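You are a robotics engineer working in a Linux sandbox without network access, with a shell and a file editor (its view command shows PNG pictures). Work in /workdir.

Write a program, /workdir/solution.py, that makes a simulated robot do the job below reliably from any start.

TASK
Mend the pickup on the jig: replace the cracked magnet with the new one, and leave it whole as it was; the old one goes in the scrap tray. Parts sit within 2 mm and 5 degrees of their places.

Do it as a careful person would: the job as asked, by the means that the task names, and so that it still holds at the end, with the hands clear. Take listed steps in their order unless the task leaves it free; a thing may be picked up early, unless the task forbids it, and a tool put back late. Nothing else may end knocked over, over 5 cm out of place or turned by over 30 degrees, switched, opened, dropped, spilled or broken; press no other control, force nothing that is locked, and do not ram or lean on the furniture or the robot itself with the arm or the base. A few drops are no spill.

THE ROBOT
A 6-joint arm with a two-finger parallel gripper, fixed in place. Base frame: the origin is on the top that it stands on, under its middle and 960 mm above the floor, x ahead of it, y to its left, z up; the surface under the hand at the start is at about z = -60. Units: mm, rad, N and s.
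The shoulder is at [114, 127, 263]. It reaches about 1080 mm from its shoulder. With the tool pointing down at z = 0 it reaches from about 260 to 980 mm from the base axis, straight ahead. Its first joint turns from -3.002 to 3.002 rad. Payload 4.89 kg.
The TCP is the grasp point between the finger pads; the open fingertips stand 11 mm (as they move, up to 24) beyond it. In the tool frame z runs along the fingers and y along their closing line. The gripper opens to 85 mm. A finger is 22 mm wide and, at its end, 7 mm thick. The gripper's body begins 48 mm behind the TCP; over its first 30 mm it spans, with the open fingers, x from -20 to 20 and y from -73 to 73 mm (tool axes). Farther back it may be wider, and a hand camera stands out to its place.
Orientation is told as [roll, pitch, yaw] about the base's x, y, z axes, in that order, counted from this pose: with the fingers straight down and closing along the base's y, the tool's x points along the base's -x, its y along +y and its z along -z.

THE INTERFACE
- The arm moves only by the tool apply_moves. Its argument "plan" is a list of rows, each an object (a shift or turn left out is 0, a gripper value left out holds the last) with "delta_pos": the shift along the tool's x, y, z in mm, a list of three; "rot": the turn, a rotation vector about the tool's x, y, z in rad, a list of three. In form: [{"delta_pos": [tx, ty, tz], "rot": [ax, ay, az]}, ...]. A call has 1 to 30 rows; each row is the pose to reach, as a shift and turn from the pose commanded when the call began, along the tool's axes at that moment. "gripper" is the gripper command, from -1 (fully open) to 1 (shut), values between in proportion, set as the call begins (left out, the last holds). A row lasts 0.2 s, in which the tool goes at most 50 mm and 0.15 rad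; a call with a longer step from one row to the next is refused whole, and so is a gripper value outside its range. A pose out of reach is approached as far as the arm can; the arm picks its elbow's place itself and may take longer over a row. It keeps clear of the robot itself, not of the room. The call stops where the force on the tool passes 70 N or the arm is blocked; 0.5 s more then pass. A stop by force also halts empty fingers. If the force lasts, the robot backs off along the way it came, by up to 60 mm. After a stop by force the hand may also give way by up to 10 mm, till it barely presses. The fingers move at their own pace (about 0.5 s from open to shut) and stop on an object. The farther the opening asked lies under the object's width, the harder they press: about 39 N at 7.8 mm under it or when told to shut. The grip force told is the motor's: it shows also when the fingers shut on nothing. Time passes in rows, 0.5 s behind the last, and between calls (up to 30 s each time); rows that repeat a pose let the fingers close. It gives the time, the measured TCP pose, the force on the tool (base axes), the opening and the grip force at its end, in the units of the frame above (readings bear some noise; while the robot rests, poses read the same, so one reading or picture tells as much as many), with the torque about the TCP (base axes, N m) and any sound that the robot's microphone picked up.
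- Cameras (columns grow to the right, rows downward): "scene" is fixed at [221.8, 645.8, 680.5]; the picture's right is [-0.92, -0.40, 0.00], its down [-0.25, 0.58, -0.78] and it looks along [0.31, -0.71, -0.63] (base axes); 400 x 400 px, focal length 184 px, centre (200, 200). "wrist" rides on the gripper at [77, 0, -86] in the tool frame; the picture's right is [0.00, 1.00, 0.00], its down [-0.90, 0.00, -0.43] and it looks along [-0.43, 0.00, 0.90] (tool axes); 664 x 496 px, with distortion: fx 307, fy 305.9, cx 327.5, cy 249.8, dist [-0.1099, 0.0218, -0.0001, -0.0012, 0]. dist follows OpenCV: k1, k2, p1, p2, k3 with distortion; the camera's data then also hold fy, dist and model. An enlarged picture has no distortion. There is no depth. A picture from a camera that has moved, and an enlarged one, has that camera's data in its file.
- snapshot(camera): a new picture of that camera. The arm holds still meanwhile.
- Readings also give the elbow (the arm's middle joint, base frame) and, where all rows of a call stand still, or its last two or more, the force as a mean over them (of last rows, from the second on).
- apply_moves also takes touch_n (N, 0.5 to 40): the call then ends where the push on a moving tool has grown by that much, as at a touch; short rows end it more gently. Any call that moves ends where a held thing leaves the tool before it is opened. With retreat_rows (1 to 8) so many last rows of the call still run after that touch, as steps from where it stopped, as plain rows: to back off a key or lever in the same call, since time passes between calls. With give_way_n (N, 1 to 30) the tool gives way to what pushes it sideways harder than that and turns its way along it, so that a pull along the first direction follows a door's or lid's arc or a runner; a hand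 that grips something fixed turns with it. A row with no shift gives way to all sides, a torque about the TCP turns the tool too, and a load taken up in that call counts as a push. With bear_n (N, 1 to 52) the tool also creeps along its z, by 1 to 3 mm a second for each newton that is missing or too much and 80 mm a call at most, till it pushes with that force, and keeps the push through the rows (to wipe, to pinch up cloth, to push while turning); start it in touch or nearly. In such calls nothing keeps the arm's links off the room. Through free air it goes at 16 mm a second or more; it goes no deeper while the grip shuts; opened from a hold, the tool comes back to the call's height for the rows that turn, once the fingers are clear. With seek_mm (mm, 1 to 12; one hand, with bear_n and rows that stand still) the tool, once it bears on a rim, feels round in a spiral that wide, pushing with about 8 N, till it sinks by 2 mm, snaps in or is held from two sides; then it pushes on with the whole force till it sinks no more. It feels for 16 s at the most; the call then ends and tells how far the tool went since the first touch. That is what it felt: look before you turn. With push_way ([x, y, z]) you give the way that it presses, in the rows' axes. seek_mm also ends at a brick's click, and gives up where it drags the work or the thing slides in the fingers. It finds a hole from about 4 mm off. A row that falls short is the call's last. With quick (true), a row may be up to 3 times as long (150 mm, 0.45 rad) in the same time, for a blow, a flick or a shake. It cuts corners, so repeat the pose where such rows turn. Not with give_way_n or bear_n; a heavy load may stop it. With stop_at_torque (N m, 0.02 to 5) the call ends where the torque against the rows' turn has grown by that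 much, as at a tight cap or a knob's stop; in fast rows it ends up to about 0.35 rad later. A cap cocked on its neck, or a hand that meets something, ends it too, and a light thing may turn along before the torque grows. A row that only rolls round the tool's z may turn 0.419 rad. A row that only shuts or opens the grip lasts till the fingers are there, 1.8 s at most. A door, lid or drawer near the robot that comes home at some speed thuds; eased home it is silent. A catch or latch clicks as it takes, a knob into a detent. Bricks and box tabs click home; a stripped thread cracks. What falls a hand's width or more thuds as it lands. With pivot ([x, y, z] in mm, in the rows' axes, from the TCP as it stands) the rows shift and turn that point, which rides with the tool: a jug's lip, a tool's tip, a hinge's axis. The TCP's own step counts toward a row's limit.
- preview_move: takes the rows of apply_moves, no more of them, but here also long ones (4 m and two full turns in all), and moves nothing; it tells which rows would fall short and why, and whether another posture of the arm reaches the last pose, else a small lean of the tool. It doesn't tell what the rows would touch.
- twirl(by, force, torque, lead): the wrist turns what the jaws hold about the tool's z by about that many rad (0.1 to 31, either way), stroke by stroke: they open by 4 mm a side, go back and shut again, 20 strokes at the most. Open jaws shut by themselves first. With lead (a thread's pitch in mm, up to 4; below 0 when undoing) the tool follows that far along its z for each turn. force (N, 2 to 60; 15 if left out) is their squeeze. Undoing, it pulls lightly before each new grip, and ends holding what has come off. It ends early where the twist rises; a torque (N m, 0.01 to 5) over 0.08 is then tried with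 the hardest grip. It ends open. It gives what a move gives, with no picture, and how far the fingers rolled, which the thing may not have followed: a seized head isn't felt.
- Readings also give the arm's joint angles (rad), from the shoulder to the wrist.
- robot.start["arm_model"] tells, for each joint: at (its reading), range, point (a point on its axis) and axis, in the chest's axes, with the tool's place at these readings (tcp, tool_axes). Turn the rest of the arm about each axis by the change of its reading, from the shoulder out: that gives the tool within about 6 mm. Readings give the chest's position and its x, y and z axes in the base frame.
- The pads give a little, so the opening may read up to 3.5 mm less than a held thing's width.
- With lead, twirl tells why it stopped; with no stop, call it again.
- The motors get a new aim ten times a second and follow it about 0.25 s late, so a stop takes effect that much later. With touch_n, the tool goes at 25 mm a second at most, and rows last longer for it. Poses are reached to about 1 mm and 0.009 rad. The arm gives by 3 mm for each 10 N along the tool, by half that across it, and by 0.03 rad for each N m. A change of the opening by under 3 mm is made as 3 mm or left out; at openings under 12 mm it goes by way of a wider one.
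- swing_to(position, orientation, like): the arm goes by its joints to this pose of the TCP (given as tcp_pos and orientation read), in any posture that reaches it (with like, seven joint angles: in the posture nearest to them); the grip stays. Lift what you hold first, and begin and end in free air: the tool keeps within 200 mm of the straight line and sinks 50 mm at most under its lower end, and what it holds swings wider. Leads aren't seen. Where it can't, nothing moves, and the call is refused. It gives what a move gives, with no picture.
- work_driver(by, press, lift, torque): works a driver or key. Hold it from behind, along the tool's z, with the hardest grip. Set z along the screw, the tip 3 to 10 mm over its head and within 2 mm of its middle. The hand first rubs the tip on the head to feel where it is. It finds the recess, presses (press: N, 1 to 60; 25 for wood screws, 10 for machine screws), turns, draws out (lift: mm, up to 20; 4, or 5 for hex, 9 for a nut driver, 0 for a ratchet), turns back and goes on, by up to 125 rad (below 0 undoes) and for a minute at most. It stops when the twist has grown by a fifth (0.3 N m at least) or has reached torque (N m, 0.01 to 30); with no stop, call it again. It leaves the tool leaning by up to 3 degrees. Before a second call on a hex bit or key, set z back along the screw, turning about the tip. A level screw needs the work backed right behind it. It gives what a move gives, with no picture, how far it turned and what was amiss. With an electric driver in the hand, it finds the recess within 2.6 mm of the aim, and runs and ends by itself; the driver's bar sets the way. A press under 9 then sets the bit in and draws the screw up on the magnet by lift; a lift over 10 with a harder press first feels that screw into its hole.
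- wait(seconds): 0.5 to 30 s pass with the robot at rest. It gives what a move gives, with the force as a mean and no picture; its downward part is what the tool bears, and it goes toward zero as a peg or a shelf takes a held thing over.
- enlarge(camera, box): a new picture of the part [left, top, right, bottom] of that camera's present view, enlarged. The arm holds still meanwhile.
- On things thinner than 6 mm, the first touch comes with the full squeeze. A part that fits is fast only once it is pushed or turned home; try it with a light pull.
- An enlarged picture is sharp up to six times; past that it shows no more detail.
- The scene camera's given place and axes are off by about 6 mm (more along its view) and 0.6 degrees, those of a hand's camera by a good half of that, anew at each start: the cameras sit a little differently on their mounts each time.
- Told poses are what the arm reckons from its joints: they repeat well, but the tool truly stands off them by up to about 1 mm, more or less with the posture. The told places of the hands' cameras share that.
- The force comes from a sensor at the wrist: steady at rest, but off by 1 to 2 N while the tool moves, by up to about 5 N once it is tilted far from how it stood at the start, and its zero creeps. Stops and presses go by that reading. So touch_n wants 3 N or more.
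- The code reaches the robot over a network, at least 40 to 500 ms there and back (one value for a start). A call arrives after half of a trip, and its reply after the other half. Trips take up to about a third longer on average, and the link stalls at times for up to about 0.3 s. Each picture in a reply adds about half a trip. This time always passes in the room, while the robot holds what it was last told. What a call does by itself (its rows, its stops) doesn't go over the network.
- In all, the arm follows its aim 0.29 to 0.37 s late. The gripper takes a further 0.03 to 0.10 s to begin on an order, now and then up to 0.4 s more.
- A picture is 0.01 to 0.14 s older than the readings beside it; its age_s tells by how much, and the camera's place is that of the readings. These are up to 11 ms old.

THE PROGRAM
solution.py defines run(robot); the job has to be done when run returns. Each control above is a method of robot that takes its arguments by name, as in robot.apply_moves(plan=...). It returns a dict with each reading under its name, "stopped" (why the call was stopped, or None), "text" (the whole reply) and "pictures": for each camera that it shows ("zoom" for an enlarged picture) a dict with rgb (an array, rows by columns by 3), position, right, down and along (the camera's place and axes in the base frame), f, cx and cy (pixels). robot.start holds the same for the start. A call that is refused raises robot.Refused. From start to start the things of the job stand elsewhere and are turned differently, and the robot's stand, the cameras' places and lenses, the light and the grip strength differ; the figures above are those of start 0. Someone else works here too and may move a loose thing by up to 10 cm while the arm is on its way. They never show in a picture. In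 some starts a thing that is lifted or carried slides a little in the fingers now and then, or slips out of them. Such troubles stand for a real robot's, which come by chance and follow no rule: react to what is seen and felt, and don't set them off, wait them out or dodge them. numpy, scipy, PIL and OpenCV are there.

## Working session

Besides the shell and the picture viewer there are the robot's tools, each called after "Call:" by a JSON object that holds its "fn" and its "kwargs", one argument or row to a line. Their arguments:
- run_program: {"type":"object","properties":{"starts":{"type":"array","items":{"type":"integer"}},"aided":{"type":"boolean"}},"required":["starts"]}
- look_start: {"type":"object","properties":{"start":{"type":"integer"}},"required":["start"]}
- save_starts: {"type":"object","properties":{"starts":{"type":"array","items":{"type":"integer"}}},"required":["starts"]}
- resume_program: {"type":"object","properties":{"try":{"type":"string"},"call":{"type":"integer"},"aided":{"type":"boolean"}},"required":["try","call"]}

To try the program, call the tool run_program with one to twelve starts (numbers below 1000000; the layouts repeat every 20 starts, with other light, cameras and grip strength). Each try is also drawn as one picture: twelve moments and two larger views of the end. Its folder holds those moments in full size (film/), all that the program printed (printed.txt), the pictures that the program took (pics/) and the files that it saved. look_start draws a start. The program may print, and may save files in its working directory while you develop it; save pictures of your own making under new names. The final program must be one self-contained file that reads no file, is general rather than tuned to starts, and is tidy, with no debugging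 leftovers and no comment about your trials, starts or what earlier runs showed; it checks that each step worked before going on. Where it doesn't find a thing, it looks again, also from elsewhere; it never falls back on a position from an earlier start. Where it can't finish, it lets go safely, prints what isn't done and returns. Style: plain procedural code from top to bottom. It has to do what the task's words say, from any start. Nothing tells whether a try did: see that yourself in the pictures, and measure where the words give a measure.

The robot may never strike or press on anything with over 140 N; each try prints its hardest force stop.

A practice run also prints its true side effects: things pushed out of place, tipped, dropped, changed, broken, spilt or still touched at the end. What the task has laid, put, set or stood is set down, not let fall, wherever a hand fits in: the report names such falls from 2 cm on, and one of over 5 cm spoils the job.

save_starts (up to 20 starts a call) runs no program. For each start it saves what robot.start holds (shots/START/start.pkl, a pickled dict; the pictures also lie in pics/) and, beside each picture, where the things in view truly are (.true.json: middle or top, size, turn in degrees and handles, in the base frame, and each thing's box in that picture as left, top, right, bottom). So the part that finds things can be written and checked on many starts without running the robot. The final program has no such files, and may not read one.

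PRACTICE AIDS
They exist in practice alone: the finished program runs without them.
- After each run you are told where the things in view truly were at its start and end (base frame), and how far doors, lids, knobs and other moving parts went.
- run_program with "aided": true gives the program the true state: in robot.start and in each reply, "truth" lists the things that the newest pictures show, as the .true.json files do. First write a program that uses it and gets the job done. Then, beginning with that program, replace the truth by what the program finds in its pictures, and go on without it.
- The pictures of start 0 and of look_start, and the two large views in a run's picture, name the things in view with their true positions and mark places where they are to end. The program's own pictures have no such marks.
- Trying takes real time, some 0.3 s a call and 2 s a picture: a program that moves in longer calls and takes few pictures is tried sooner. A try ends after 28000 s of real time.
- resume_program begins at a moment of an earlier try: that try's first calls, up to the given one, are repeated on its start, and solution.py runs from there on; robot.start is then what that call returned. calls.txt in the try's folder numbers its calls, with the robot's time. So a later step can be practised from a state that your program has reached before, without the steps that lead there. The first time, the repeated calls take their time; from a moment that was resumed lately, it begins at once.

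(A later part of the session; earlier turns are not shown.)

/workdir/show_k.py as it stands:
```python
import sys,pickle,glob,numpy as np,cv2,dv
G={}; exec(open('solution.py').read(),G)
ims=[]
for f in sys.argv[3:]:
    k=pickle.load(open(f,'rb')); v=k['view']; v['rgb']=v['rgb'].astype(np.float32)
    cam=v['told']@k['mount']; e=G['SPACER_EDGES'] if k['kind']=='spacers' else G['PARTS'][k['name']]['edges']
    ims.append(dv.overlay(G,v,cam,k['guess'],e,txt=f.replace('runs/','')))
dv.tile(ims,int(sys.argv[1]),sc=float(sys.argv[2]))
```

```bash
cd /workdir; r=runs/017_start; for s in 6 9 10 12 17; do echo "### $s"; grep -E "^(held|lower|slid|calib|awkward|press|settle|===== (put the n|cl))" ${r}$s/log.txt | sed 's/  */ /g' | cut -c1-125; done
```

```text
### 6
calib [ 3.2884 1.0681 1.4528 0.0014 -0.0005 0.0031 3.4048 -0.8556 -0.0032] [604.936 209.41 -60.2 0. 0. -0.008] [0.76 0.53 0.7
held cover [-0.921 -0.359 0.559 0.003 0.015 0.004] 0.64 tight [-0.159 -0.306 -0.002 -0. -0.001 0.001] 0.74
held cream coil [-0.412 -0.106 -0.345 0.005 -0. 0.006] 1.0 tight [-0.399 0.089 -0.032 0.001 -0. 0.006] 0.99
held black coil [-0.51 -0.248 -0.256 -0.023 -0.001 0.001] 1.0 tight [-0.513 0.193 -0.023 -0. -0. 0.001] 1.0
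held cracked magnet [-1.118 0.278 1.139 -0.001 0.027 -0.01 ] 0.75 tight [-0.138 0.18 -0. -0. 0. -0.007] 0.68
===== put the new magnet in
held new magnet [ 0.192 0.129 -0.909 0. -0.002 -0.005] 0.74 tight [-0.233 0.2 -0.003 0. 0. -0.006] 0.74
held new magnet [-1.171 0.218 0.664 -0. 0.024 -0.007] 0.72 tight [-0.466 0.166 0.001 0. 0. -0.005] 0.76
held new magnet [ 0.562 -0.126 -0.734 -0. 0.004 -0.002] 0.8 tight [ 0.304 -0.089 -0.004 0. 0. -0.001] 0.71
lower True 5.29 [0.031 0.821 5.293 0.002 0.001 0.003]
slid in [-0. -1.8]
lower True 0.39 [-0.131 -0.78 0.393 0.002 0. 0.003]
held black coil [-0.404 -0.09 -0.24 -0.005 -0.001 0. ] 1.0 tight [-0.401 0.134 -0.025 -0. -0. -0. ] 1.0
held black coil [-0.276 0.01 -0.452 -0.006 -0. 0.001] 1.0 tight [-0.263 0.411 -0.028 -0. -0. 0. ] 1.0
held black coil [ 0.574 -0.636 -0.165 -0.011 0. 0.001] 1.0 tight [ 0.583 -0.401 -0.02 -0. -0. 0.001] 1.0
lower True -0.09 [-0.003 0.358 -0.092 0.002 -0.002 0.002]
held cream coil [ 0.027 -0.135 -0.341 -0.007 -0. 0.001] 1.0 tight [ 0.039 0.206 -0.01 -0. -0. 0.001] 1.0
held cream coil [ 0.14 0.012 -0.568 -0.009 0.001 0.001] 1.0 tight [ 0.161 0.564 -0.012 -0. -0. 0.002] 0.96
held cream coil [ 0.816 -0.283 -0.29 -0.006 -0. 0.001] 1.0 tight [ 0.821 -0.001 -0.01 -0. -0. 0.001] 1.0
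lower True -0.15 [ 0.104 0.327 -0.151 -0.001 -0. 0.001]
===== click the cover on
awkward True 0.0 17.429935386752913
held cover [-1.107 0.225 -0.306 -0. 0.007 -0.003] 0.81 tight [-0.985 0.247 -0.032 -0. 0. -0.002] 0.6
held cover [-0.777 -0.051 -0.208 0.001 0.007 -0.003] 0.83 tight [-0.631 -0.067 -0.025 -0. 0. -0.003] 0.62
held cover [-0.435 0.161 -0.039 -0. 0.008 -0. ] 0.82 tight [-0.388 0.154 -0.042 -0. 0.004 -0.001] 0.82
lower True 15.73 [-0.265 0.491 15.734 0.001 0. -0.002]
slid in [-1.31 -1.51]
lower True 14.93 [-1.556 -0.619 14.934 0.001 0. -0.002]
slid in [-0.9 -0.43]
lower True 14.23 [-1.366 0.528 14.235 -0.001 0. -0.002]
slid in [1. 0.]
lower True 13.23 [-0.226 1.239 13.236 -0.001 0.002 -0.003]
slid in [1. 0.]
===== click the cover on
settle [ 0.33 -1.093 0.383 0. 0. -0. ]
held cover [-0.516 -0.734 -0.291 -0. 0.007 -0.004] 0.82 tight [-0.398 -0.709 -0.031 -0. 0. -0.003] 0.62
held cover [-0.779 -1.117 0.035 0.001 0.007 -0.003] 0.83 tight [-0.685 -1.127 -0.038 -0. 0.004 -0.003] 0.83
held cover [-0.266 0.085 0.451 -0.001 0.004 0. ] 0.82 tight [ 0.104 0.161 0.023 -0. -0.001 0. ] 0.82
lower True 0.86 [ 0.098 0.003 0.861 0.002 0.002 -0.001]
press heard: snap [-0.6 0. 1.1] [-0.283 -0.199 -0.336 0.002 0.005 -0.001]
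### 9
calib [ 1.9895 0.6402 -2.2052 -0.0006 -0.0043 0.0051 1.2384 -0.6411 -0.0061] [654.463 160.318 -59.9 0. 0. -0.015] [0.76 0.98 
held cover [ 0.138 0.2 -0.364 0. 0.006 0.001] 0.82 tight [ 0.136 0.142 -0.018 -0. 0. -0.001] 0.63
held cover [-0.616 -0.407 0.966 -0.001 0.004 -0.009] 0.76 tight [ 0.217 -0.404 0.03 0. -0.003 0. ] 0.57
held cream coil [-0.128 -0.165 -0.498 0.013 -0.002 0.007] 1.0 tight [-0.112 0.021 -0.033 0.001 -0. 0.007] 1.0
held black coil [-0.07 -0.524 -0.106 -0.001 0. 0. ] 1.0 tight [-0.068 -0.439 -0.014 0. -0. 0. ] 1.0
awkward True 0.0 10.685353369760923
held black coil [-0.152 -1.014 -0.516 0.006 -0. 0.001] 1.0 tight [-0.146 -0.691 -0.026 0. -0. 0. ] 1.0
held cracked magnet [-3.649 0.03 3.602 -0.001 0.01 -0.007] 0.71 tight [-0.367 -0.269 -0.003 -0. -0. -0.006] 0.79
===== put the new magnet in
held new magnet [-1.624 -0.522 2.515 0. 0.045 -0.014] 0.67 tight [ 0.327 -0.671 -0.002 0. -0. -0.008] 0.68
held new magnet [-1.495 -0.62 2.422 0. 0.044 -0.014] 0.66 tight [ 0.403 -0.75 -0.002 0. -0. -0.006] 0.69
held new magnet [ 0.227 -0.476 -0.182 0.001 0.013 -0.007] 0.77 tight [ 0.38 -0.47 -0.001 0. 0. -0.006] 0.72
lower True 5.08 [-0.705 0.543 5.08 0.003 0.001 -0.002]
slid in [-0. -0.9]
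lower True 2.08 [-1.144 -0.163 2.079 0.003 0.003 -0.002]
slid in [1.8 0. ]
lower True 0.28 [-0.096 -0.047 0.28 0.003 0.001 -0.002]
held black coil [-0.625 -0.649 -0.453 0.006 -0. -0.001] 1.0 tight [-0.618 -0.375 -0.027 0. -0. -0.001] 1.0
held black coil [-0.521 -0.934 -0.619 0.009 0.001 0. ] 1.0 tight [-0.494 -0.565 -0.023 0. -0. 0.001] 1.0
held black coil [-0.053 -0.924 -0.639 0.007 0.002 -0.001] 1.0 tight [-0.013 -0.516 -0.023 0. -0. -0. ] 1.0
lower True 0.37 [-0.327 0.112 0.375 0.002 -0.001 0.004]
held cream coil [-0.824 -0.843 -0.449 0.004 -0.001 0.005] 1.0 tight [-0.835 -0.549 -0.033 0.001 -0. 0.005] 0.99
held cream coil [-0.681 -0.823 -0.6 0.004 -0.001 0.005] 1.0 tight [-0.692 -0.429 -0.031 0.001 0. 0.005] 0.97
held cream coil [-0.046 -1.056 -0.892 0.002 -0. -0.002] 1.0 tight [-0.029 -0.411 -0.028 0.001 0. -0.001] 0.95
lower True 4.65 [ 0.019 -0.344 4.652 0. -0.006 -0.003]
slid in [0.62 0.78]
lower True 0.55 [-0.539 1.145 0.553 0. -0. -0.001]
===== click the cover on
held cover [-0.432 -0.48 0.097 -0.001 0.008 -0.01 ] 0.74 tight [-0.206 -0.463 -0.005 0. 0.002 -0.01 ] 0.74
held cover [-0.292 -0.796 0.116 -0.001 0.008 -0.011] 0.81 tight [-0.153 -0.78 -0.012 0. 0.003 -0.011] 0.79
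held cover [ 0.125 -0.029 0.316 -0.002 0.005 0. ] 0.82 tight [ 0.397 0.032 0.007 -0. 0.001 0.001] 0.78
lower True 1.49 [-0.376 0.334 1.49 0.003 -0.005 0.001]
press heard: snap [-6.6 0.3 23.6] [ 0.499 0.195 -3.21 0.001 -0.004 0.003]
### 10
calib [ 0.1635 -6.6873 0.2911 -0.0003 0.0025 0.0002 0.2646 6.5352 -0.0001] [605.439 210.259 -60. 0. 0. -0.005] [0.75 0.83 0.7
calib [ 1.6168 -5.9205 0.2537 0.0038 -0.0049 0.001 -0.3815 -0.1417 -0.0015] [605.368 210.3 -59.9 0. 0. -0.007] [0.79 0.94 0.7
held cover [-0.89 -0.444 0.38 0.004 0.016 0.005] 0.74 tight [-0.123 -0.403 -0.017 -0. 0. 0.002] 0.51
held cream coil [-0.388 -0.335 -0.453 0.012 -0.005 0.01 ] 1.0 tight [-0.428 -0.111 -0.026 0.001 -0. 0.006] 0.99
held black coil [-0.273 -0.814 -0.419 -0.019 -0.004 0.002] 1.0 tight [-0.311 -0.242 -0.024 -0. -0. -0.001] 1.0
held cracked magnet [-0.429 -0.493 0.221 0. 0.006 -0.008] 0.75 tight [-0.237 -0.515 -0.01 0. 0.001 -0.008] 0.79
===== put the new magnet in
held new magnet [-1.934 -0.501 2.35 0.001 0.033 -0.007] 0.75 tight [-0.105 -0.668 -0.008 0. 0.001 -0.003] 0.71
held new magnet [-1.625 -0.237 0.773 0. 0.031 -0.007] 0.76 tight [-0.616 -0.291 0.001 0. 0. -0.005] 0.7
held new magnet [ 1.039 -0.059 -1.957 0. -0.017 0.001] 0.81 tight [-0.302 0.003 -0.01 0. 0. -0.002] 0.71
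lower True 1.27 [ 0.227 -0.019 1.276 -0.003 0. -0.001]
===== put the new magnet in
===== put the new magnet in
held new magnet [ 0.643 -0.537 -1.73 -0.001 -0.007 -0.01 ] 0.76 tight [-0.381 -0.745 -0.004 0. 0. 0. ] 0.63
held new magnet [ 1.067 -0.75 -1.529 -0. -0.005 -0.011] 0.72 tight [ 0.177 -0.941 -0.005 0. 0. -0.001] 0.64
### 12
calib [ 3.2488 -3.3029 -2.2764 0.0011 0.0033 -0.0005 4.1512 3.6853 0.0015] [705.491 58.855 -59.7 0. 0. 0. ] [0.76 0.77 0.68 0
held cover [-1.092 -0.174 0.47 0.003 0.023 0.004] 0.69 tight [-0.063 -0.102 -0.017 -0. 0. 0. ] 0.51
held cream coil [ 0.125 0.547 -0.602 0.017 -0.001 -0.002] 1.0 tight [ 0.157 0.739 -0.021 0.001 -0. -0.003] 0.94
held black coil [ 0.495 -0.453 -0.54 -0.004 0.001 0. ] 1.0 tight [ 0.521 0.032 -0.025 0. -0. 0.001] 1.0
held cracked magnet [-1.958 0.429 1.945 -0.002 0.043 -0.01 ] 0.67 tight [-1.05 0.476 0.001 -0. -0. -0.015] 0.49
===== put the new magnet in
held new magnet [ 0.428 0.075 -0.573 0. 0.005 0.009] 0.72 tight [ 0.239 0.109 -0.004 0. 0. 0.009] 0.64
held new magnet [-0.099 0.325 -0.777 0. 0.005 0.007] 0.73 tight [-0.383 0.37 -0.004 -0. -0. 0.008] 0.64
held new magnet [ 0.625 0.062 -0.514 -0. -0.027 -0.003] 0.81 tight [-0.111 0.086 -0.005 0. -0. -0.005] 0.71
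lower True 4.45 [-0.407 0.238 4.453 -0.001 0.002 -0.004]
slid in [-0. -0.9]
lower True 1.85 [-0.907 0.038 1.853 -0.001 0.002 -0.004]
slid in [0.9 0. ]
lower True -0.25 [ 0.043 0.238 -0.247 -0.001 -0. -0.004]
held black coil [ 0.27 -0.889 -0.795 0.013 0.001 -0.001] 1.0 tight [ 0.316 -0.366 -0.018 0. -0. 0. ] 1.0
held black coil [-0.238 -0.979 -0.799 0.009 0.001 -0.001] 1.0 tight [-0.191 -0.406 -0.018 0. -0. 0. ] 1.0
held black coil [ 0.35 -0.695 -0.653 0.007 0.002 -0. ] 1.0 tight [ 0.408 -0.237 -0.022 0. -0. 0.002] 1.0
lower True 0.07 [ 0.134 0.55 0.07 -0.001 -0.003 -0.003]
held cream coil [-0.441 -0.77 -0.772 0.002 -0. 0.001] 1.0 tight [-0.409 -0.208 -0.03 0.001 -0. 0.001] 0.95
held cream coil [-0.459 -1.184 -0.693 0.002 -0. 0.002] 0.96 tight [-0.441 -0.678 -0.025 0.001 -0. 0.002] 0.92
held cream coil [ 0.176 -0.752 -0.428 0.003 0.002 -0.002] 1.0 tight [ 0.204 -0.459 -0.03 0.001 -0. -0. ] 0.98
lower True 0.05 [-0.186 0.816 0.045 0.001 -0.003 -0. ]
===== click the cover on
held cover [-0.503 0.658 -0.282 0.001 0.014 -0.001] 0.83 tight [-0.144 0.608 -0.01 -0. -0. -0.002] 0.61
held cover [-0.617 0.602 -0.073 0.001 0.011 -0. ] 0.83 tight [-0.266 0.584 -0.004 0. 0.001 -0. ] 0.62
held cover [-0.309 0.114 0.44 -0.001 0.014 -0.001] 0.83 tight [ 0.242 0.186 -0.035 0. 0.004 -0.002] 0.81
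lower True 15.0 [-0.601 0.571 14.996 0.002 0.004 0.002]
slid in [1. 0.]
lower True 0.8 [ 0.299 0.118 0.796 -0. 0.004 0.002]
press heard: snap [-2.6 -2.6 1.4] [-0.101 -0.389 -0.503 -0.004 0.004 0. ]
### 17
calib [-0.8251 2.2575 2.112 0.001 0.001 -0.0045 -0.9317 -2.1137 0.0047] [754.648 109.521 -60.1 0. 0. 0.009] [0.76 0.89 0.69 0
held cover [-0.061 0.578 -0.356 -0.002 0.003 0.001] 0.77 tight [-0.333 0.559 -0.06 0. 0.003 -0.001] 0.76
held cream coil [-0.004 -0.037 -0.329 0.01 0. 0.004] 0.99 tight [ 0.001 0.081 -0.029 0.001 -0. 0.004] 1.0
held black coil [-0.25 -0.597 -0.404 -0.019 -0. -0. ] 1.0 tight [-0.254 -0.085 -0.027 -0. 0. -0. ] 1.0
held cracked magnet [-3.94 0.005 3.619 0. 0.019 0.005] 0.7 tight [-0.87 0.424 -0.001 -0. 0. 0.002] 0.74
===== put the new magnet in
===== put the new magnet in
awkward False -18.0 3.2246937473721387
===== put the new magnet in
awkward False 12.0 3.699695000635409
```

```bash
cd /workdir; cat > cmp.py <<'P'
import sys,re,pickle,glob,numpy as np
G={}; exec(open('solution.py').read(),G); np.set_printoptions(suppress=True,precision=3,linewidth=200)
d=sys.argv[1]
ks=[f for f in sorted(glob.glob(d+'/k*.pkl')) if 'held' in f or 'seated' in f]
last=None;i=0
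for l in open(d+'/log.txt'):
    if l.startswith('  move'):
        m=re.findall(r'\[([^\]]*)\]',l); last=np.array(eval(m[1])+eval(m[2])); aim=np.array(m[0].split(),float)
    if l.startswith(('held','seated')):
        k=pickle.load(open(ks[i],'rb')); i+=1
        c=G['euler_values'](k['hand'])
        print(l[:18].ljust(18),'aim',aim[[0,1,2,5]],'read-aim',last-aim,'cam-read',c-last)
P
python3 cmp.py runs/017_start6
```

```text
seated cover [-0.3 aim [604.936 209.41   17.183  -0.008] read-aim [-0.136  0.59   0.017  0.001  0.003 -0.003] cam-read [ 0.132 -0.037  0.452  0.    -0.     0.   ]
held cover [-0.921 aim [604.587 209.265 -12.817  -0.008] read-aim [ 0.213  0.635 -0.083  0.001  0.003 -0.003] cam-read [ 0.146 -0.304  0.364  0.    -0.     0.002]
seated cream coil  aim [604.863 200.01   15.083  -1.579] read-aim [-0.263 -0.01   0.417  0.     0.     0.005] cam-read [ 0.268  0.163  0.198 -0.002 -0.003 -0.001]
held cream coil [- aim [604.605 200.163 -14.917  -1.584] read-aim [-0.405  0.837 -0.383  0.     0.    -0.001] cam-read [ 0.66  -0.099  0.568 -0.001 -0.002  0.001]
seated black coil  aim [605.01  218.809  15.083  -1.579] read-aim [-0.31   0.191  0.417  0.     0.     0.003] cam-read [ 0.636  0.244  0.426 -0.002 -0.002  0.   ]
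held black coil [- aim [604.822 219.221 -14.917  -1.578] read-aim [-0.422  0.779 -0.083 -0.002  0.     0.002] cam-read [ 0.541  0.209  0.557  0.002 -0.002  0.   ]
seated cracked mag aim [604.936 209.41   16.     -0.008] read-aim [-0.336  0.89  -0.1    0.     0.002 -0.002] cam-read [-0.065  0.158  0.444 -0.001 -0.    -0.001]
held cracked magne aim [604.752 209.557 -13.625  -0.012] read-aim [-0.352  0.843 -0.475  0.     0.002  0.002] cam-read [ 0.053 -0.096  0.26  -0.002 -0.     0.   ]
held new magnet [  aim [637.629 296.438 -34.725   0.51 ] read-aim [-0.129  0.762 -0.275  0.004  0.004  0.003] cam-read [-0.104  0.046  0.312 -0.001 -0.002 -0.001]
held new magnet [- aim [637.629 296.438   8.      0.51 ] read-aim [-0.329  0.662  0.     0.004  0.004  0.001] cam-read [-0.138 -0.063 -0.117 -0.001 -0.001  0.001]
held new magnet [  aim [605.027 209.818   7.707  -0.001] read-aim [-0.127  0.782  0.093  0.002  0.001  0.003] cam-read [ 0.122  0.044  0.236 -0.    -0.002  0.   ]
seated new magnet  aim [604.452 209.246  16.     -0.008] read-aim [-0.252  0.854 -0.2   -0.002 -0.001  0.001] cam-read [ 0.248  0.091  0.409  0.    -0.002  0.   ]
held black coil [- aim [364.989 279.119 -40.717  -1.576] read-aim [-0.189  0.281  0.017  0.002  0.     0.   ] cam-read [ 0.408 -0.11   0.675 -0.002 -0.003 -0.   ]
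held black coil [- aim [364.989 279.119   2.183  -1.576] read-aim [-0.389  0.581 -0.083  0.002  0.     0.   ] cam-read [ 0.638  0.001  0.264 -0.002 -0.002  0.   ]
held black coil [  aim [605.433 219.089   2.792  -1.578] read-aim [-0.133  0.711  0.108  0.002  0.002  0.002] cam-read [ 0.619 -0.18   0.247 -0.002 -0.002  0.   ]
seated black coil  aim [604.822 219.221  15.083  -1.578] read-aim [-0.322  0.479  0.417  0.002  0.     0.002] cam-read [ 0.221 -0.12   0.283 -0.002 -0.003  0.   ]
held cream coil [  aim [741.881 204.083 -40.717  -1.577] read-aim [ 0.019  0.617 -0.583 -0.002  0.002  0.003] cam-read [ 0.694  0.045  0.737 -0.002 -0.003 -0.   ]
held cream coil [  aim [741.881 204.083   2.483  -1.577] read-aim [-0.281  0.817 -0.183 -0.002  0.002  0.003] cam-read [ 0.636  0.241  0.14  -0.001 -0.003  0.   ]
held cream coil [  aim [605.299 200.45    2.251  -1.584] read-aim [ 0.201  0.15  -0.051  0.    -0.001  0.001] cam-read [ 0.869  0.242  0.214 -0.002 -0.002  0.   ]
seated cream coil  aim [604.605 200.163  15.083  -1.584] read-aim [ 0.295 -0.063  0.317 -0.005 -0.002  0.001] cam-read [ 0.262  0.155  0.002 -0.001 -0.002 -0.   ]
held cover [-1.107 aim [476.532  53.369 -33.817  -0.008] read-aim [-0.032  0.531  0.517  0.002 -0.002  0.003] cam-read [-0.24   0.284  0.03  -0.002  0.    -0.001]
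held cover [-0.777 aim [476.532  53.369   9.883  -0.008] read-aim [-0.032  0.931  0.017  0.002 -0.002  0.003] cam-read [ 0.072 -0.019 -0.06  -0.001 -0.    -0.001]
held cover [-0.435 aim [605.251 209.841   9.866  -0.003] read-aim [ 0.049  0.559  0.234  0.001  0.    -0.002] cam-read [-0.109  0.246 -0.043 -0.002 -0.    -0.001]
held cover [-0.516 aim [476.815  54.302 -33.817  -0.014] read-aim [ 0.485 -0.502  0.617  0.     0.002  0.   ] cam-read [ 0.174  0.355 -0.044  0.    -0.003  0.   ]
held cover [-0.779 aim [476.815  54.302   9.482  -0.014] read-aim [ 0.285 -0.302  0.218  0.002  0.     0.   ] cam-read [-0.092 -0.144  0.198 -0.002 -0.     0.   ]
held cover [-0.266 aim [605.56  209.848  10.14   -0.004] read-aim [ 0.64  -0.248  0.46   0.004  0.002 -0.001] cam-read [ 0.011  0.184  0.154 -0.002 -0.002 -0.001]
seated cover [-0.1 aim [604.587 209.265  17.183  -0.008] read-aim [ 0.813 -0.265  0.217  0.002  0.     0.003] cam-read [-0.078  0.02  -0.004 -0.001 -0.002  0.   ]
```

```bash
cd /workdir; r=runs/017_start; for s in 10 17; do echo "### $s"; awk '/===== find/{f=1} /take the cover off/{f=0} /put the new magnet/{f=1} f' ${r}$s/log.txt | grep -vE "^(  move|seek|held|spacers|tray|jig|calib)" | sed 's/  */ /g' | cut -c1-170; done; echo "### 12";  awk '/put the cream/{f=1} /click/{f=0} f' ${r}12/log.txt | grep -vE "^(  move|seek|held|spacers|tray|jig|calib)" | sed 's/  */ /g' | cut -c1-170; echo "### 6"; awk '/click/{f=1} f' ${r}6/log.txt | grep -E "^(loose|      |ways|awk|set)" | head -8
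```

```text
### 10
===== find the pickup, the new magnet and the tray
loose new magnet 0.98 [570.335 298.089 -60.98 0.009 -0.064 0.782] 1.0
 [570.078 297.78 -59.348 -0.028 -0.016 0.781] 0.031 0.27
===== find the pickup, the new magnet and the tray
loose new magnet 0.99 [570.428 297.892 -60.619 0.012 -0.071 0.779] 1.0
 [570.321 297.684 -59.974 -0.025 -0.016 0.779] 0.029 0.5
===== put the new magnet in
loose new magnet 1.0 [570.428 297.874 -60.642 0.02 -0.063 0.779] 1.0
 [570.417 297.646 -60.355 -0.034 -0.019 0.78 ] 0.038 0.55
ways [(0.0, False, 0.0), (0.0, False, -6.0), (0.0, False, 6.0), (0.0, False, -12.0), (0.0, False, 12.0), (0.01, True, 0.0), (0.0, False, -18.0), (0.0, False, 18.0)]
floor -0.12499999999998579
lower True 1.27 [ 0.227 -0.019 1.276 -0.003 0. -0.001]
set down new magnet [437.15 101.4 -59.9 0. 0. -0.01] 1.474662933197294
===== put the new magnet in
loose new magnet 0.96 [438.126 101.506 -61.151 -0.013 -0.023 -0.007] 1.0
 [437.798 101.462 -59.517 -0.031 -0.004 -0.008] 0.032 0.08
loose new magnet 0.82 [608.161 208.59 -59.895 -0.01 -0.01 -1.001] 0.13
loose new magnet 0.81 [638.436 23.603 -63.312 0.106 0.051 -0.017] 0.65
 [638.708 22.539 -61.777 -0.098 -0.003 -0.006] 0.098 0.13
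loose new magnet 0.37 [ 412.587 -107.85 -59.901 -0. -0. 0.803] 0.0
loose new magnet 0.37 [ 302.607 -120.369 -59.9 0. 0. 0.803] 0.0
loose new magnet 0.97 [438.04 101.341 -61.008 -0.006 -0.059 -0.007] 1.0
 [437.769 101.228 -60.093 -0.036 -0.004 -0.008] 0.037 0.35
===== put the new magnet in
loose new magnet 0.97 [437.906 101.373 -61.096 0.001 -0.031 -0.007] 1.0
 [438.04 101.184 -60.086 -0.042 -0.001 -0.008] 0.042 0.42
loose new magnet 0.82 [609.149 208.352 -59.178 0.01 0.02 1.011] 0.13
loose new magnet 0.82 [638.517 23.802 -64.267 0.213 0.096 -0.03 ] 0.65
 [639.262 23.949 -59.914 0.186 -0.005 -0.006] 0.186 0.13
loose new magnet 0.38 [ 531.307 -103.669 -59.9 0. 0. -0.663] 0.0
loose new magnet 0.37 [ 288.607 -117.419 -59.9 0. 0. 0.663] 0.0
loose new magnet 0.97 [437.982 101.115 -60.981 -0.015 -0.059 -0.006] 1.0
 [437.971 101.02 -60.231 -0.041 -0.002 -0.009] 0.041 0.98
ways [(0.0, False, 0.0), (0.0, False, -6.0), (0.0, False, 6.0), (0.0, False, -12.0), (0.0, False, 12.0), (0.0, True, 0.0), (0.0, False, -18.0), (0.0, False, 18.0)]
floor 0.17500000000001847
### 17
===== find the pickup, the new magnet and the tray
loose new magnet 0.95 [685.125 124.193 -58.629 -0.164 -0.084 1.125] 1.0
 [685.162 124.011 -55.01 -0.273 -0.039 1.124] 0.262 0.77
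===== put the new magnet in
loose new magnet 0.95 [685.13 124.358 -58.409 -0.172 -0.087 1.124] 1.0
 [685.249 123.928 -55.211 -0.274 -0.055 1.129] 0.265 0.13
loose new magnet 0.96 [685.133 124.157 -58.605 -0.165 -0.089 1.124] 1.0
 [685.185 124.341 -55.246 -0.287 -0.048 1.123] 0.276 0.42
loose new magnet 0.84 [766.44 167.826 -62.07 -0.192 0.004 0.012] 0.52
 [767.645 168.46 -54.234 0.039 0.022 0.016] 0.044 0.42
loose new magnet 0.96 [684.824 123.845 -57.871 -0.195 -0.057 1.12 ] 1.0
 [685.582 124.157 -56.085 -0.238 -0.04 1.132] 0.229 0.17
loose new magnet 0.82 [791.573 -77.572 -65.346 0.306 0.043 -0.005] 0.67
 [790.645 -78.211 -65.147 -0.075 0.176 -0.035] 0.191 0.05
loose new magnet 0.84 [784.071 109.313 -60.105 0.011 -0.005 -1.561] 0.45
===== put the new magnet in
loose new magnet 0.95 [685.097 124.212 -58.683 -0.17 -0.083 1.124] 1.0
 [685.207 124.37 -55.141 -0.281 -0.046 1.124] 0.27 0.62
ways [(0.34, False, -18.0), (0.43, False, 0.0), (0.46, False, -12.0), (0.46, False, -6.0), (0.31, False, 18.0), (0.43, False, 6.0), (0.39, False, 12.0), (0.0, True, 0.0)]
awkward False -18.0 3.2246937473721387
===== put the new magnet in
loose new magnet 0.99 [672.439 130.395 -61.786 0.042 -0.025 1.185] 1.0
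 [672.864 130.558 -59.751 -0.028 -0.013 1.187] 0.029 0.52
ways [(0.0, False, 12.0), (0.0, True, 0.0), (0.03, False, 6.0), (0.0, False, 18.0), (0.14, False, 0.0), (0.23, False, -6.0), (0.29, False, -12.0), (0.28, False, -18.0)]
awkward False 12.0 3.699695000635409
set down new magnet [636.76 153.49 -60.1 0. 0. 0.01] -0.10000000000000142
loose new magnet 1.0 [636.246 153.748 -60.764 0.014 -0.076 0.019] 1.0
 [636.15 153.502 -60.256 -0.034 0.003 0.019] 0.034 0.36
loose new magnet 1.0 [636.11 153.883 -60.994 0.014 -0.076 0.019] 1.0
 [636.349 153.675 -59.577 -0.028 0.004 0.019] 0.029 0.36
loose new magnet 0.84 [766.402 168.243 -60.719 -0.013 -0.001 0.011] 0.43
### 12
===== put the cream coil back
loose cream coil 1.0 [704.862 116.172 -60.366 0.09 0.006 0.001] 1.0
 [705.158 115.944 -59.157 0.035 0.009 -0.002] 0.036 0.46
loose cream coil 1.0 [705.005 116.437 -60.507 0.089 0.003 0.001] 1.0
 [704.977 116.903 -59.318 0.127 0.015 -0.002] 0.128 0.33
loose cream coil 0.75 [720.87 47.784 -55.914 -0.001 0.015 0.333] 0.25
===== put the cream coil back
loose cream coil 1.0 [705.312 116.557 -60.291 0.098 0.005 0.001] 1.0
 [705.314 115.687 -59.503 0.023 0.006 -0. ] 0.024 0.99
ways [(0.0, True, 0.0)]
lower True 0.05 [-0.186 0.816 0.045 0.001 -0.003 -0. ]
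seated cream coil [-0.078 0.451 -0. 0. -0. 0.001] 0.88 free [ 0.006 0.839 -0.167 0.031 -0.014 0.009] 0.99
### 6
loose cover 1.0 [840.954 221.024 -60.025   0.001  -0.025  -0.009] 1.0
      [840.644 220.913 -60.226  -0.013   0.     -0.01 ] 0.013 0.01
loose cover 1.0 [846.611 318.767 -60.282   0.01   -0.011   0.162] 1.0
      [846.508 318.033 -61.121  -0.022  -0.004   0.162] 0.023 0.57
ways [(0.12, True, 0.0), (0.26, False, 18.0), (0.3, False, 12.0), (0.35, False, 6.0), (0.39, False, 0.0), (0.43, False, -6.0), (0.47, False, -12.0), (0.49, False, -18.0)]
awkward True 0.0 17.429935386752913
set down cover [476.21  52.91 -60.2    0.     0.    -0.01] -0.10000000000000853
loose cover 0.99 [476.602  54.197 -59.569   0.01   -0.022  -0.005] 1.0
```

```bash
cd /workdir; r=runs/017_start; echo "### 6"; awk '/^lower True 15.73/{f=1} /===== click/{f=0} f' ${r}6/log.txt | sed 's/  */ /g; s/stopped in row.*as/STOP/' | cut -c1-150 | head -42; echo "### 10";  grep -B7 -A5 "^lower True 1.27" ${r}10/log.txt | sed 's/  */ /g; s/stopped in row.*as/STOP/' | cut -c1-150
```

```text
### 6
lower True 15.73 [-0.265 0.491 15.734 0.001 0. -0.002]
 move [606.251 209.833 2.1 0.001 -0.002 -0.003] -> [606.0, 210.5, 3.4] [-0.002, -0.002, -0.007] [-1.5, -0.7, 3.2] [-0.07, -0.06, -0.01] 40.3 None 475.
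 move [605.881 210.618 2.1 0.001 -0.002 -0.003] -> [606.1, 210.6, 3.4] [-0.002, -0.002, -0.005] [-1.4, -0.5, 3.0] [-0.07, -0.09, 0.0] 40.3 None 476.4 
 move [605.036 210.818 2.1 0.001 -0.002 -0.003] -> [605.9, 211.0, 3.4] [-0.002, -0.002, -0.005] [0.0, -1.2, 2.9] [-0.06, -0.05, 0.03] 40.3 None 477.3 
 move [604.353 210.282 2.1 0.001 -0.002 -0.003] -> [605.1, 211.4, 3.4] [0.0, -0.002, -0.005] [0.5, -0.3, 3.0] [-0.06, -0.06, 0.03] 40.3 None 478.1 []
 move [604.346 209.414 2.1 0.001 -0.002 -0.003] -> [604.6, 209.8, 3.1] [-0.002, -0.002, -0.005] [-2.3, -0.8, 7.6] [-0.3, 0.05, -0.03] 40.3 None 479.0 
 move [605.02 208.868 2.1 0.001 -0.002 -0.003] -> [604.7, 210.0, 3.2] [-0.002, -0.002, -0.005] [-0.5, -0.4, 3.6] [-0.13, -0.03, 0.0] 40.3 None 479.9 [
 move [605.868 209.054 2.1 0.001 -0.002 -0.003] -> [605.7, 209.7, 3.1] [-0.002, -0.002, -0.005] [-0.4, -0.8, 4.9] [-0.12, 0.11, 0.02] 40.3 None 480.8 
 move [607.251 209.825 2.1 0.001 -0.002 -0.003] -> [606.7, 210.3, 3.2] [-0.002, 0.0, -0.005] [-1.8, -1.0, 4.0] [-0.11, -0.01, -0.01] 40.3 None 481.9 [
 move [606.942 210.909 2.1 0.001 -0.002 -0.003] -> [606.7, 211.2, 3.3] [-0.004, 0.0, -0.005] [-1.7, -1.7, 4.3] [-0.1, -0.05, 0.02] 40.3 None 483.0 []
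 move [606.096 211.653 2.1 0.001 -0.002 -0.003] -> [606.4, 211.6, 3.3] [-0.002, -0.002, -0.005] [0.1, -1.2, 3.5] [-0.08, -0.06, 0.02] 40.3 None 484.1 
 move [604.982 211.823 2.1 0.001 -0.002 -0.003] -> [606.1, 212.2, 3.2] [-0.002, -0.002, -0.005] [0.4, -1.4, 3.2] [-0.06, -0.01, 0.04] 40.3 None 485.1 
 move [603.953 211.363 2.1 0.001 -0.002 -0.003] -> [604.9, 212.3, 3.4] [0.0, -0.002, -0.005] [1.2, -0.4, 3.2] [-0.05, 0.01, 0.02] 40.3 None 486.2 []
 move [603.337 210.42 2.1 0.001 -0.002 -0.003] -> [604.0, 211.5, 3.5] [0.0, -0.002, -0.005] [1.1, 0.1, 3.1] [0.0, 0.0, 0.02] 40.3 None 487.3 []
 move [603.327 209.293 2.1 0.001 -0.002 -0.003] -> [603.8, 210.0, 3.0] [-0.002, -0.002, -0.005] [0.1, -1.6, 3.8] [0.02, 0.2, -0.01] 40.3 None 488.4 []
 move [603.929 208.34 2.1 0.001 -0.002 -0.003] -> [603.9, 209.0, 2.9] [0.0, -0.002, -0.005] [-0.1, -0.7, 2.3] [-0.02, 0.06, 0.02] 40.3 None 489.6 []
slid in [-1.31 -1.51]
 move [603.9 209. 2.1 0.001 -0.002 -0.003] -> [603.8, 209.0, 2.8] [0.0, 0.0, -0.005] [-0.9, -0.4, 3.7] [-0.13, 0.17, 0.0] 40.3 None 491.3 []
 move [603.9 209. -16.134 0.001 -0.002 -0.003] -> [603.7, 209.2, 2.8] [0.002, -0.002, -0.005] [-0.4, 0.2, 0.4] [-0.06, -0.05, -0.01] 40.3 STOP much a 
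lower True 14.93 [-1.556 -0.619 14.934 0.001 0. -0.002]
 move [604.9 208.992 1.3 0.001 -0.002 -0.003] -> [605.1, 209.4, 2.8] [0.0, -0.002, -0.005] [-0.6, -0.7, 4.1] [-0.15, -0.09, 0.0] 40.3 None 493.5 []
 move [604.53 209.777 1.3 0.001 -0.002 -0.003] -> [604.9, 209.8, 2.8] [-0.003, -0.002, -0.005] [-0.4, -1.2, 5.9] [-0.16, -0.05, 0.0] 40.3 None 494.4 [
 move [603.685 209.977 1.3 0.001 -0.002 -0.003] -> [604.9, 210.4, 2.7] [-0.003, -0.002, -0.005] [-0.6, -1.0, 5.7] [-0.14, -0.06, 0.0] 40.3 None 495.2 
 move [603.003 209.441 1.3 0.001 -0.002 -0.003] -> [604.4, 210.3, 2.6] [-0.002, -0.004, -0.005] [1.0, -1.0, 4.6] [-0.12, -0.02, 0.03] 40.3 None 496.1 
 move [602.996 208.573 1.3 0.001 -0.002 -0.003] -> [603.7, 209.7, 2.1] [-0.002, -0.002, -0.005] [-1.4, -0.8, 5.9] [-0.17, 0.04, 0.03] 40.3 None 497.0 
slid in [-0.9 -0.43]
 move [603.7 209.7 1.3 0.001 -0.002 -0.003] -> [604.1, 210.6, 2.0] [0.0, -0.002, -0.005] [-0.3, -0.4, 4.1] [-0.04, 0.19, -0.01] 40.3 None 498.6 []
 move [603.7 209.7 -16.134 0.001 -0.002 -0.003] -> [603.9, 210.4, 2.1] [0.0, -0.002, -0.005] [-0.4, 0.1, 2.5] [-0.11, -0.09, 0.01] 40.3 STOP much a 49
lower True 14.23 [-1.366 0.528 14.235 -0.001 0. -0.002]
 move [604.7 209.692 0.6 0.001 -0.002 -0.003] -> [605.0, 210.2, 1.3] [-0.004, 0.0, -0.005] [-1.5, -0.5, 4.7] [-0.14, 0.16, 0.0] 40.3 None 500.4 []
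slid in [1. 0.]
 move [605. 210.2 0.6 0.001 -0.002 -0.003] -> [605.5, 211.4, 0.9] [-0.002, -0.002, -0.005] [-0.1, 0.0, 2.8] [-0.01, 0.02, 0.0] 40.3 None 502.1 []
 move [605. 210.2 -16.134 0.001 -0.002 -0.003] -> [605.1, 211.1, 1.1] [0.0, 0.0, -0.006] [-0.9, 0.1, 2.4] [-0.09, -0.07, 0.01] 40.3 STOP much a 503.1 
lower True 13.23 [-0.226 1.239 13.236 -0.001 0.002 -0.003]
 move [606. 210.192 -0.4 0.001 -0.002 -0.003] -> [606.3, 210.5, 0.4] [-0.004, -0.002, -0.005] [-6.0, -1.1, 18.7] [-0.95, -0.62, -0.07] 40.3 None 504.2
slid in [1. 0.]
 move [606.3 210.5 -0.4 0.001 -0.002 -0.003] -> [606.3, 211.6, 0.3] [0.0, 0.0, -0.006] [-0.3, 0.5, 3.2] [-0.14, -0.22, 0.01] 40.3 None 505.8 []
 move [606.3 210.5 8.6 0.001 -0.002 -0.003] -> [606.2, 211.0, 8.4] [0.002, -0.001, -0.006] [-0.3, 0.1, -0.6] [-0.02, -0.05, -0.01] 40.9 None 507.7 []
 move [606.3 210.5 10.066 0.001 -0.002 -0.003] -> [605.9, 211.2, 9.9] [0.002, -0.001, -0.006] [-0.2, 0.1, -0.5] [-0.02, -0.03, 0.0] 40.9 None 509.4 []
 move [476.876 53.484 9.866 0.001 -0.002 -0.003] -> [477.4, 54.5, 9.5] [0.002, -0.001, -0.006] [0.1, 0.2, -0.3] [-0.02, 0.01, 0.01] 40.9 None 513.1 []
 move [476.876 53.484 -28.134 0.001 -0.002 -0.003] -> [477.4, 54.4, -28.4] [0.002, -0.001, -0.006] [0.1, 0.4, 0.5] [-0.06, 0.01, 0.0] 40.9 None 515.8 
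 move [476.876 53.484 -38.134 0.001 -0.002 -0.003] -> [477.1, 54.3, -35.2] [0.002, 0.0, -0.006] [0.3, -0.1, 1.1] [0.02, 0.05, 0.02] 40.9 STOP much 518
### 10
 move [570.91 297.809 -25.825 0. 0. 0.787] -> [570.2, 297.5, -25.4] [0.001, 0.0, 0.787] [1.2, 0.5, -0.1] [-0.06, 0.17, 0.0] 12.4 None 390.6 []
 move [570.91 297.809 7.8 0. 0. 0.787] -> [570.1, 297.4, 8.2] [0.001, 0.0, 0.787] [1.1, 0.6, 0.1] [-0.07, 0.16, 0.0] 12.4 None 393.4 []
held new magnet [-1.625 -0.237 0.773 0. 0.031 -0.007] 0.76 tight [-0.616 -0.291 0.001 0. 0. -0.005] 0.7
 move [605.671 210.248 8.025 0.001 -0. -0.001] -> [605.6, 210.1, 8.5] [-0.002, 0.0, -0.002] [0.5, 0.8, 0.2] [-0.1, 0.09, 0.0] 12.4 None 397.0 []
held new magnet [ 1.039 -0.059 -1.957 0. -0.017 0.001] 0.81 tight [-0.302 0.003 -0.01 0. 0. -0.002] 0.71
 move [605.671 210.248 -6.175 0.001 -0. -0.001] -> [605.5, 210.1, -6.3] [-0.002, 0.0, -0.002] [1.1, 0.3, 1.2] [-0.03, 0.15, 0.01] 12.4 None 399.4 []
 move [605.671 210.248 -17.975 0.001 -0. -0.001] -> [605.9, 210.3, -12.7] [-0.002, 0.0, -0.002] [0.4, 0.8, 1.2] [-0.09, 0.08, 0.0] 12.4 STOP much a 40
lower True 1.27 [ 0.227 -0.019 1.276 -0.003 0. -0.001]
 move [606.571 210.242 -14.2 0.001 -0. -0.001] -> [605.9, 210.2, -12.7] [0.0, 0.0, 0.0] [-2.0, 2.4, 4.1] [-0.1, 0.12, 0.02] 12.4 None 403.3 []
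 move [604.771 210.253 -14.2 0.001 -0. -0.001] -> [604.8, 210.0, -12.9] [-0.002, 0.0, -0.002] [2.0, 0.9, 3.7] [-0.12, 0.16, 0.02] 12.4 None 404.6 []
 move [607.471 210.236 -14.2 0.001 -0. -0.001] -> [605.7, 210.3, -12.9] [-0.002, 0.002, 0.0] [-2.9, -0.3, 5.3] [0.01, 0.22, 0.01] 12.4 None 406.2 []
 move [603.871 210.259 -14.2 0.001 -0. -0.001] -> [604.7, 210.0, -12.9] [-0.002, -0.002, -0.002] [3.6, 0.7, 3.1] [-0.03, 0.19, 0.01] 12.4 None 408.0 [
 move [608.371 210.231 -14.2 0.001 -0. -0.001] -> [605.9, 210.1, -12.6] [-0.003, 0.004, -0.002] [-6.8, 0.1, 6.2] [-0.07, 0.16, 0.0] 12.4 None 409.9 []
```

```bash
cd /workdir; ls runs/017_start10/*.pkl | xargs -n1 basename | tr '\n' ' '; echo; ls runs/017_start17/*.pkl | xargs -n1 basename | tr '\n' ' '; python3 show_k.py 3 0.7 runs/017_start10/k0[1-3]*.pkl runs/017_start17/k1[3-5]*.pkl $(ls runs/017_start10/k*held.pkl | sed -n 5,7p)
```

```text
k01_loose.pkl k02_loose.pkl k03_loose.pkl k04_loose.pkl k05_loose.pkl k06_loose.pkl k07_seated.pkl k08_held.pkl k09_seated.pkl k10_held.pkl k11_seated.pkl k12_held.pkl k13_seated.pkl k14_held.pkl k15_spacers.pkl k16_loose.pkl k17_loose.pkl k18_loose.pkl k19_held.pkl k20_held.pkl k21_held.pkl k22_spacers.pkl k23_loose.pkl k24_loose.pkl k25_loose.pkl k26_loose.pkl k27_loose.pkl k28_loose.pkl k29_loose.pkl k30_loose.pkl k31_loose.pkl k32_spacers.pkl k33_loose.pkl k34_loose.pkl k35_loose.pkl k36_loose.pkl k37_loose.pkl k38_loose.pkl k39_loose.pkl k40_loose.pkl k41_loose.pkl k42_held.pkl k43_held.pkl 
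k01_loose.pkl k02_loose.pkl k03_loose.pkl k04_seated.pkl k05_held.pkl k06_seated.pkl k07_held.pkl k08_seated.pkl k09_held.pkl k10_seated.pkl k11_held.pkl k12_spacers.pkl k13_loose.pkl k14_loose.pkl k15_loose.pkl k16_loose.pkl k17_loose.pkl k18_loose.pkl k19_loose.pkl k20_loose.pkl k21_loose.pkl k22_loose.pkl k23_loose.pkl k24_loose.pkl k25_loose.pkl k26_loose.pkl k27_loose.pkl k28_spacers.pkl k29_loose.pkl k30_loose.pkl k31_loose.pkl k32_spacers.pkl k33_loose.pkl k34_loose.pkl k35_loose.pkl k36_loose.pkl k37_loose.pkl k38_loose.pkl k39_loose.pkl k40_loose.pkl k41_loose.pkl 
```

View /workdir/m.png

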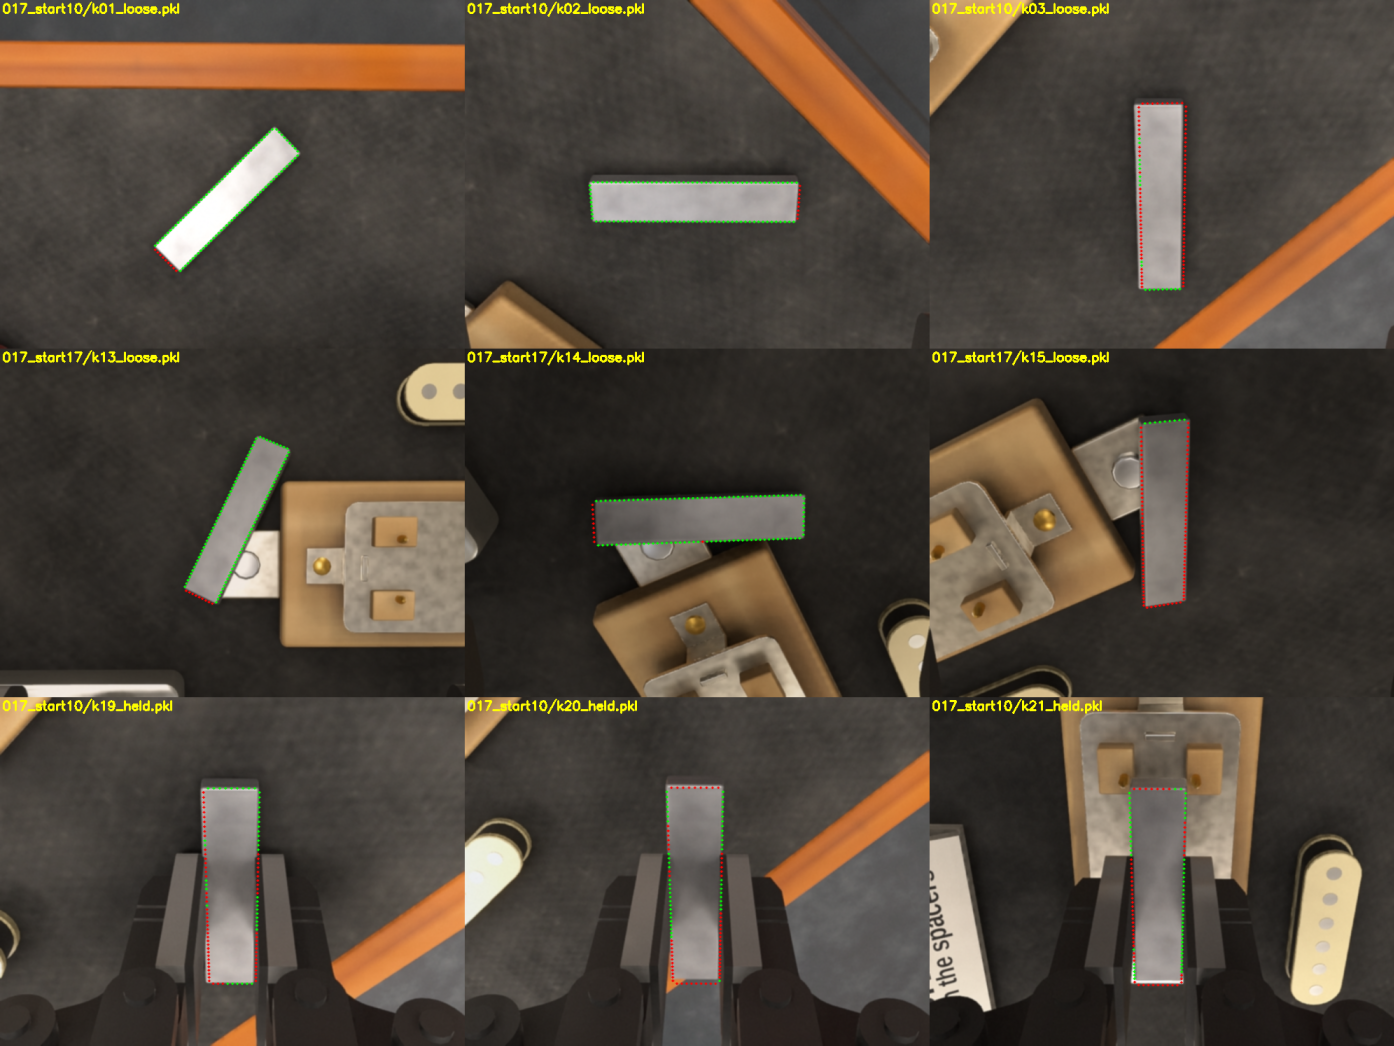

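```bash
cd /workdir; cat > slides.py <<'P'
import sys,pickle,glob,numpy as np
G={}; exec(open('solution.py').read(),G); np.set_printoptions(suppress=True,precision=3,linewidth=200)
inv,pose,six=G['inv'],G['pose'],G['six']
for d in sys.argv[1:]:
    prev=None
    for f in sorted(glob.glob(d+'/k*.pkl'),key=lambda f:int(f.split('/k')[1].split('_')[0])):
        k=pickle.load(open(f,'rb'))
        if k['kind']!='held': prev=None; continue
        v=k['view']; v['rgb']=v['rgb'].astype(np.float32); job={'mount':k['mount']}; part=G['PARTS'][k['name']]
        slack=(3.0,3.0,3.0,0.1,0.02,0.1) if part['by_ends'] else (5.0,1.0,3.0,0.01,0.1,0.02)
        g=k['guess'] if prev is None else v['told']@prev
        at,sh=G['fit_pose'](job,part['edges'],[v],g,slack,G['FROM_AFAR'][1:])
        if prev is not None:
            e=six(inv(g)@at)
            if np.abs(e[:3]).max()>0.45 or np.abs(e[3:]).max()>0.015: print(f[5:],k['name'],e,round(sh,2))
        prev=inv(v['told'])@at
P
python3 slides.py runs/017_start*; grep -H "^set down" runs/01[57]*/log.txt | awk '{v=$NF; if (v>0.7||v<-0.7) print}' | sed 's/  */ /g' | cut -c1-140
```

```text
017_start10/k20_held.pkl new magnet [-0.091 -0.006 -1.121  0.     0.001  0.   ] 0.75
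017_start10/k21_held.pkl new magnet [ 2.354 -0.216 -2.286  0.    -0.048  0.002] 0.81
017_start11/k17_held.pkl new magnet [ 0.31   0.009 -0.524 -0.    -0.007 -0.002] 0.89
017_start11/k18_held.pkl new magnet [ 1.471 -0.015 -2.149 -0.    -0.027  0.004] 0.92
017_start12/k18_held.pkl new magnet [ 0.491 -0.045  0.292 -0.    -0.033 -0.001] 0.8
017_start3/k21_held.pkl new magnet [ 2.382 -0.052 -1.907 -0.001 -0.082  0.001] 0.94
017_start4/k21_held.pkl new magnet [-0.539  0.016  0.845  0.     0.012 -0.004] 0.81
017_start7/k20_held.pkl new magnet [ 0.736 -0.069 -1.243 -0.    -0.008 -0.003] 0.84
017_start7/k21_held.pkl new magnet [ 1.968 -0.106 -1.472  0.    -0.075  0.003] 0.94
017_start8/k21_held.pkl new magnet [ 1.22  -0.212 -1.621  0.001 -0.022 -0.001] 0.8
017_start9/k35_held.pkl new magnet [ 1.911 -0.173 -2.502  0.001 -0.028  0.   ] 0.78
runs/015_start2/log.txt:set down new magnet [550.05 219.09 -60.3 0. 0. 0. ] 1.097473930373397
runs/017_start10/log.txt:set down new magnet [437.15 101.4 -59.9 0. 0. -0.01] 1.474662933197294
runs/017_start3/log.txt:set down new magnet [507.57 50.82 -59.8 0. 0. -0. ] 2.595271376348215
runs/017_start4/log.txt:set down new magnet [742.56 222.42 -59.9 0. 0. 0. ] 2.0642639955921496
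runs/017_start6/log.txt:set down black coil [365.47 278.78 -60.2 0. 0. -0.01] 4.799998011345018
runs/017_start6/log.txt:set down cover [476.21 52.91 -60.2 0. 0. -0.01] -2.065809238404185
runs/017_start7/log.txt:set down new magnet [347.79 286.36 -60.1 0. 0. 0. ] 1.506927234130501
runs/017_start9/log.txt:set down cover [529.48 162.17 -59.9 0. 0. -0.01] -1.3999998622880057
runs/017_start9/log.txt:set down cracked magnet [414.46 44.32 -55.9 0. 0. -0.29] 1.7750000013912732
```

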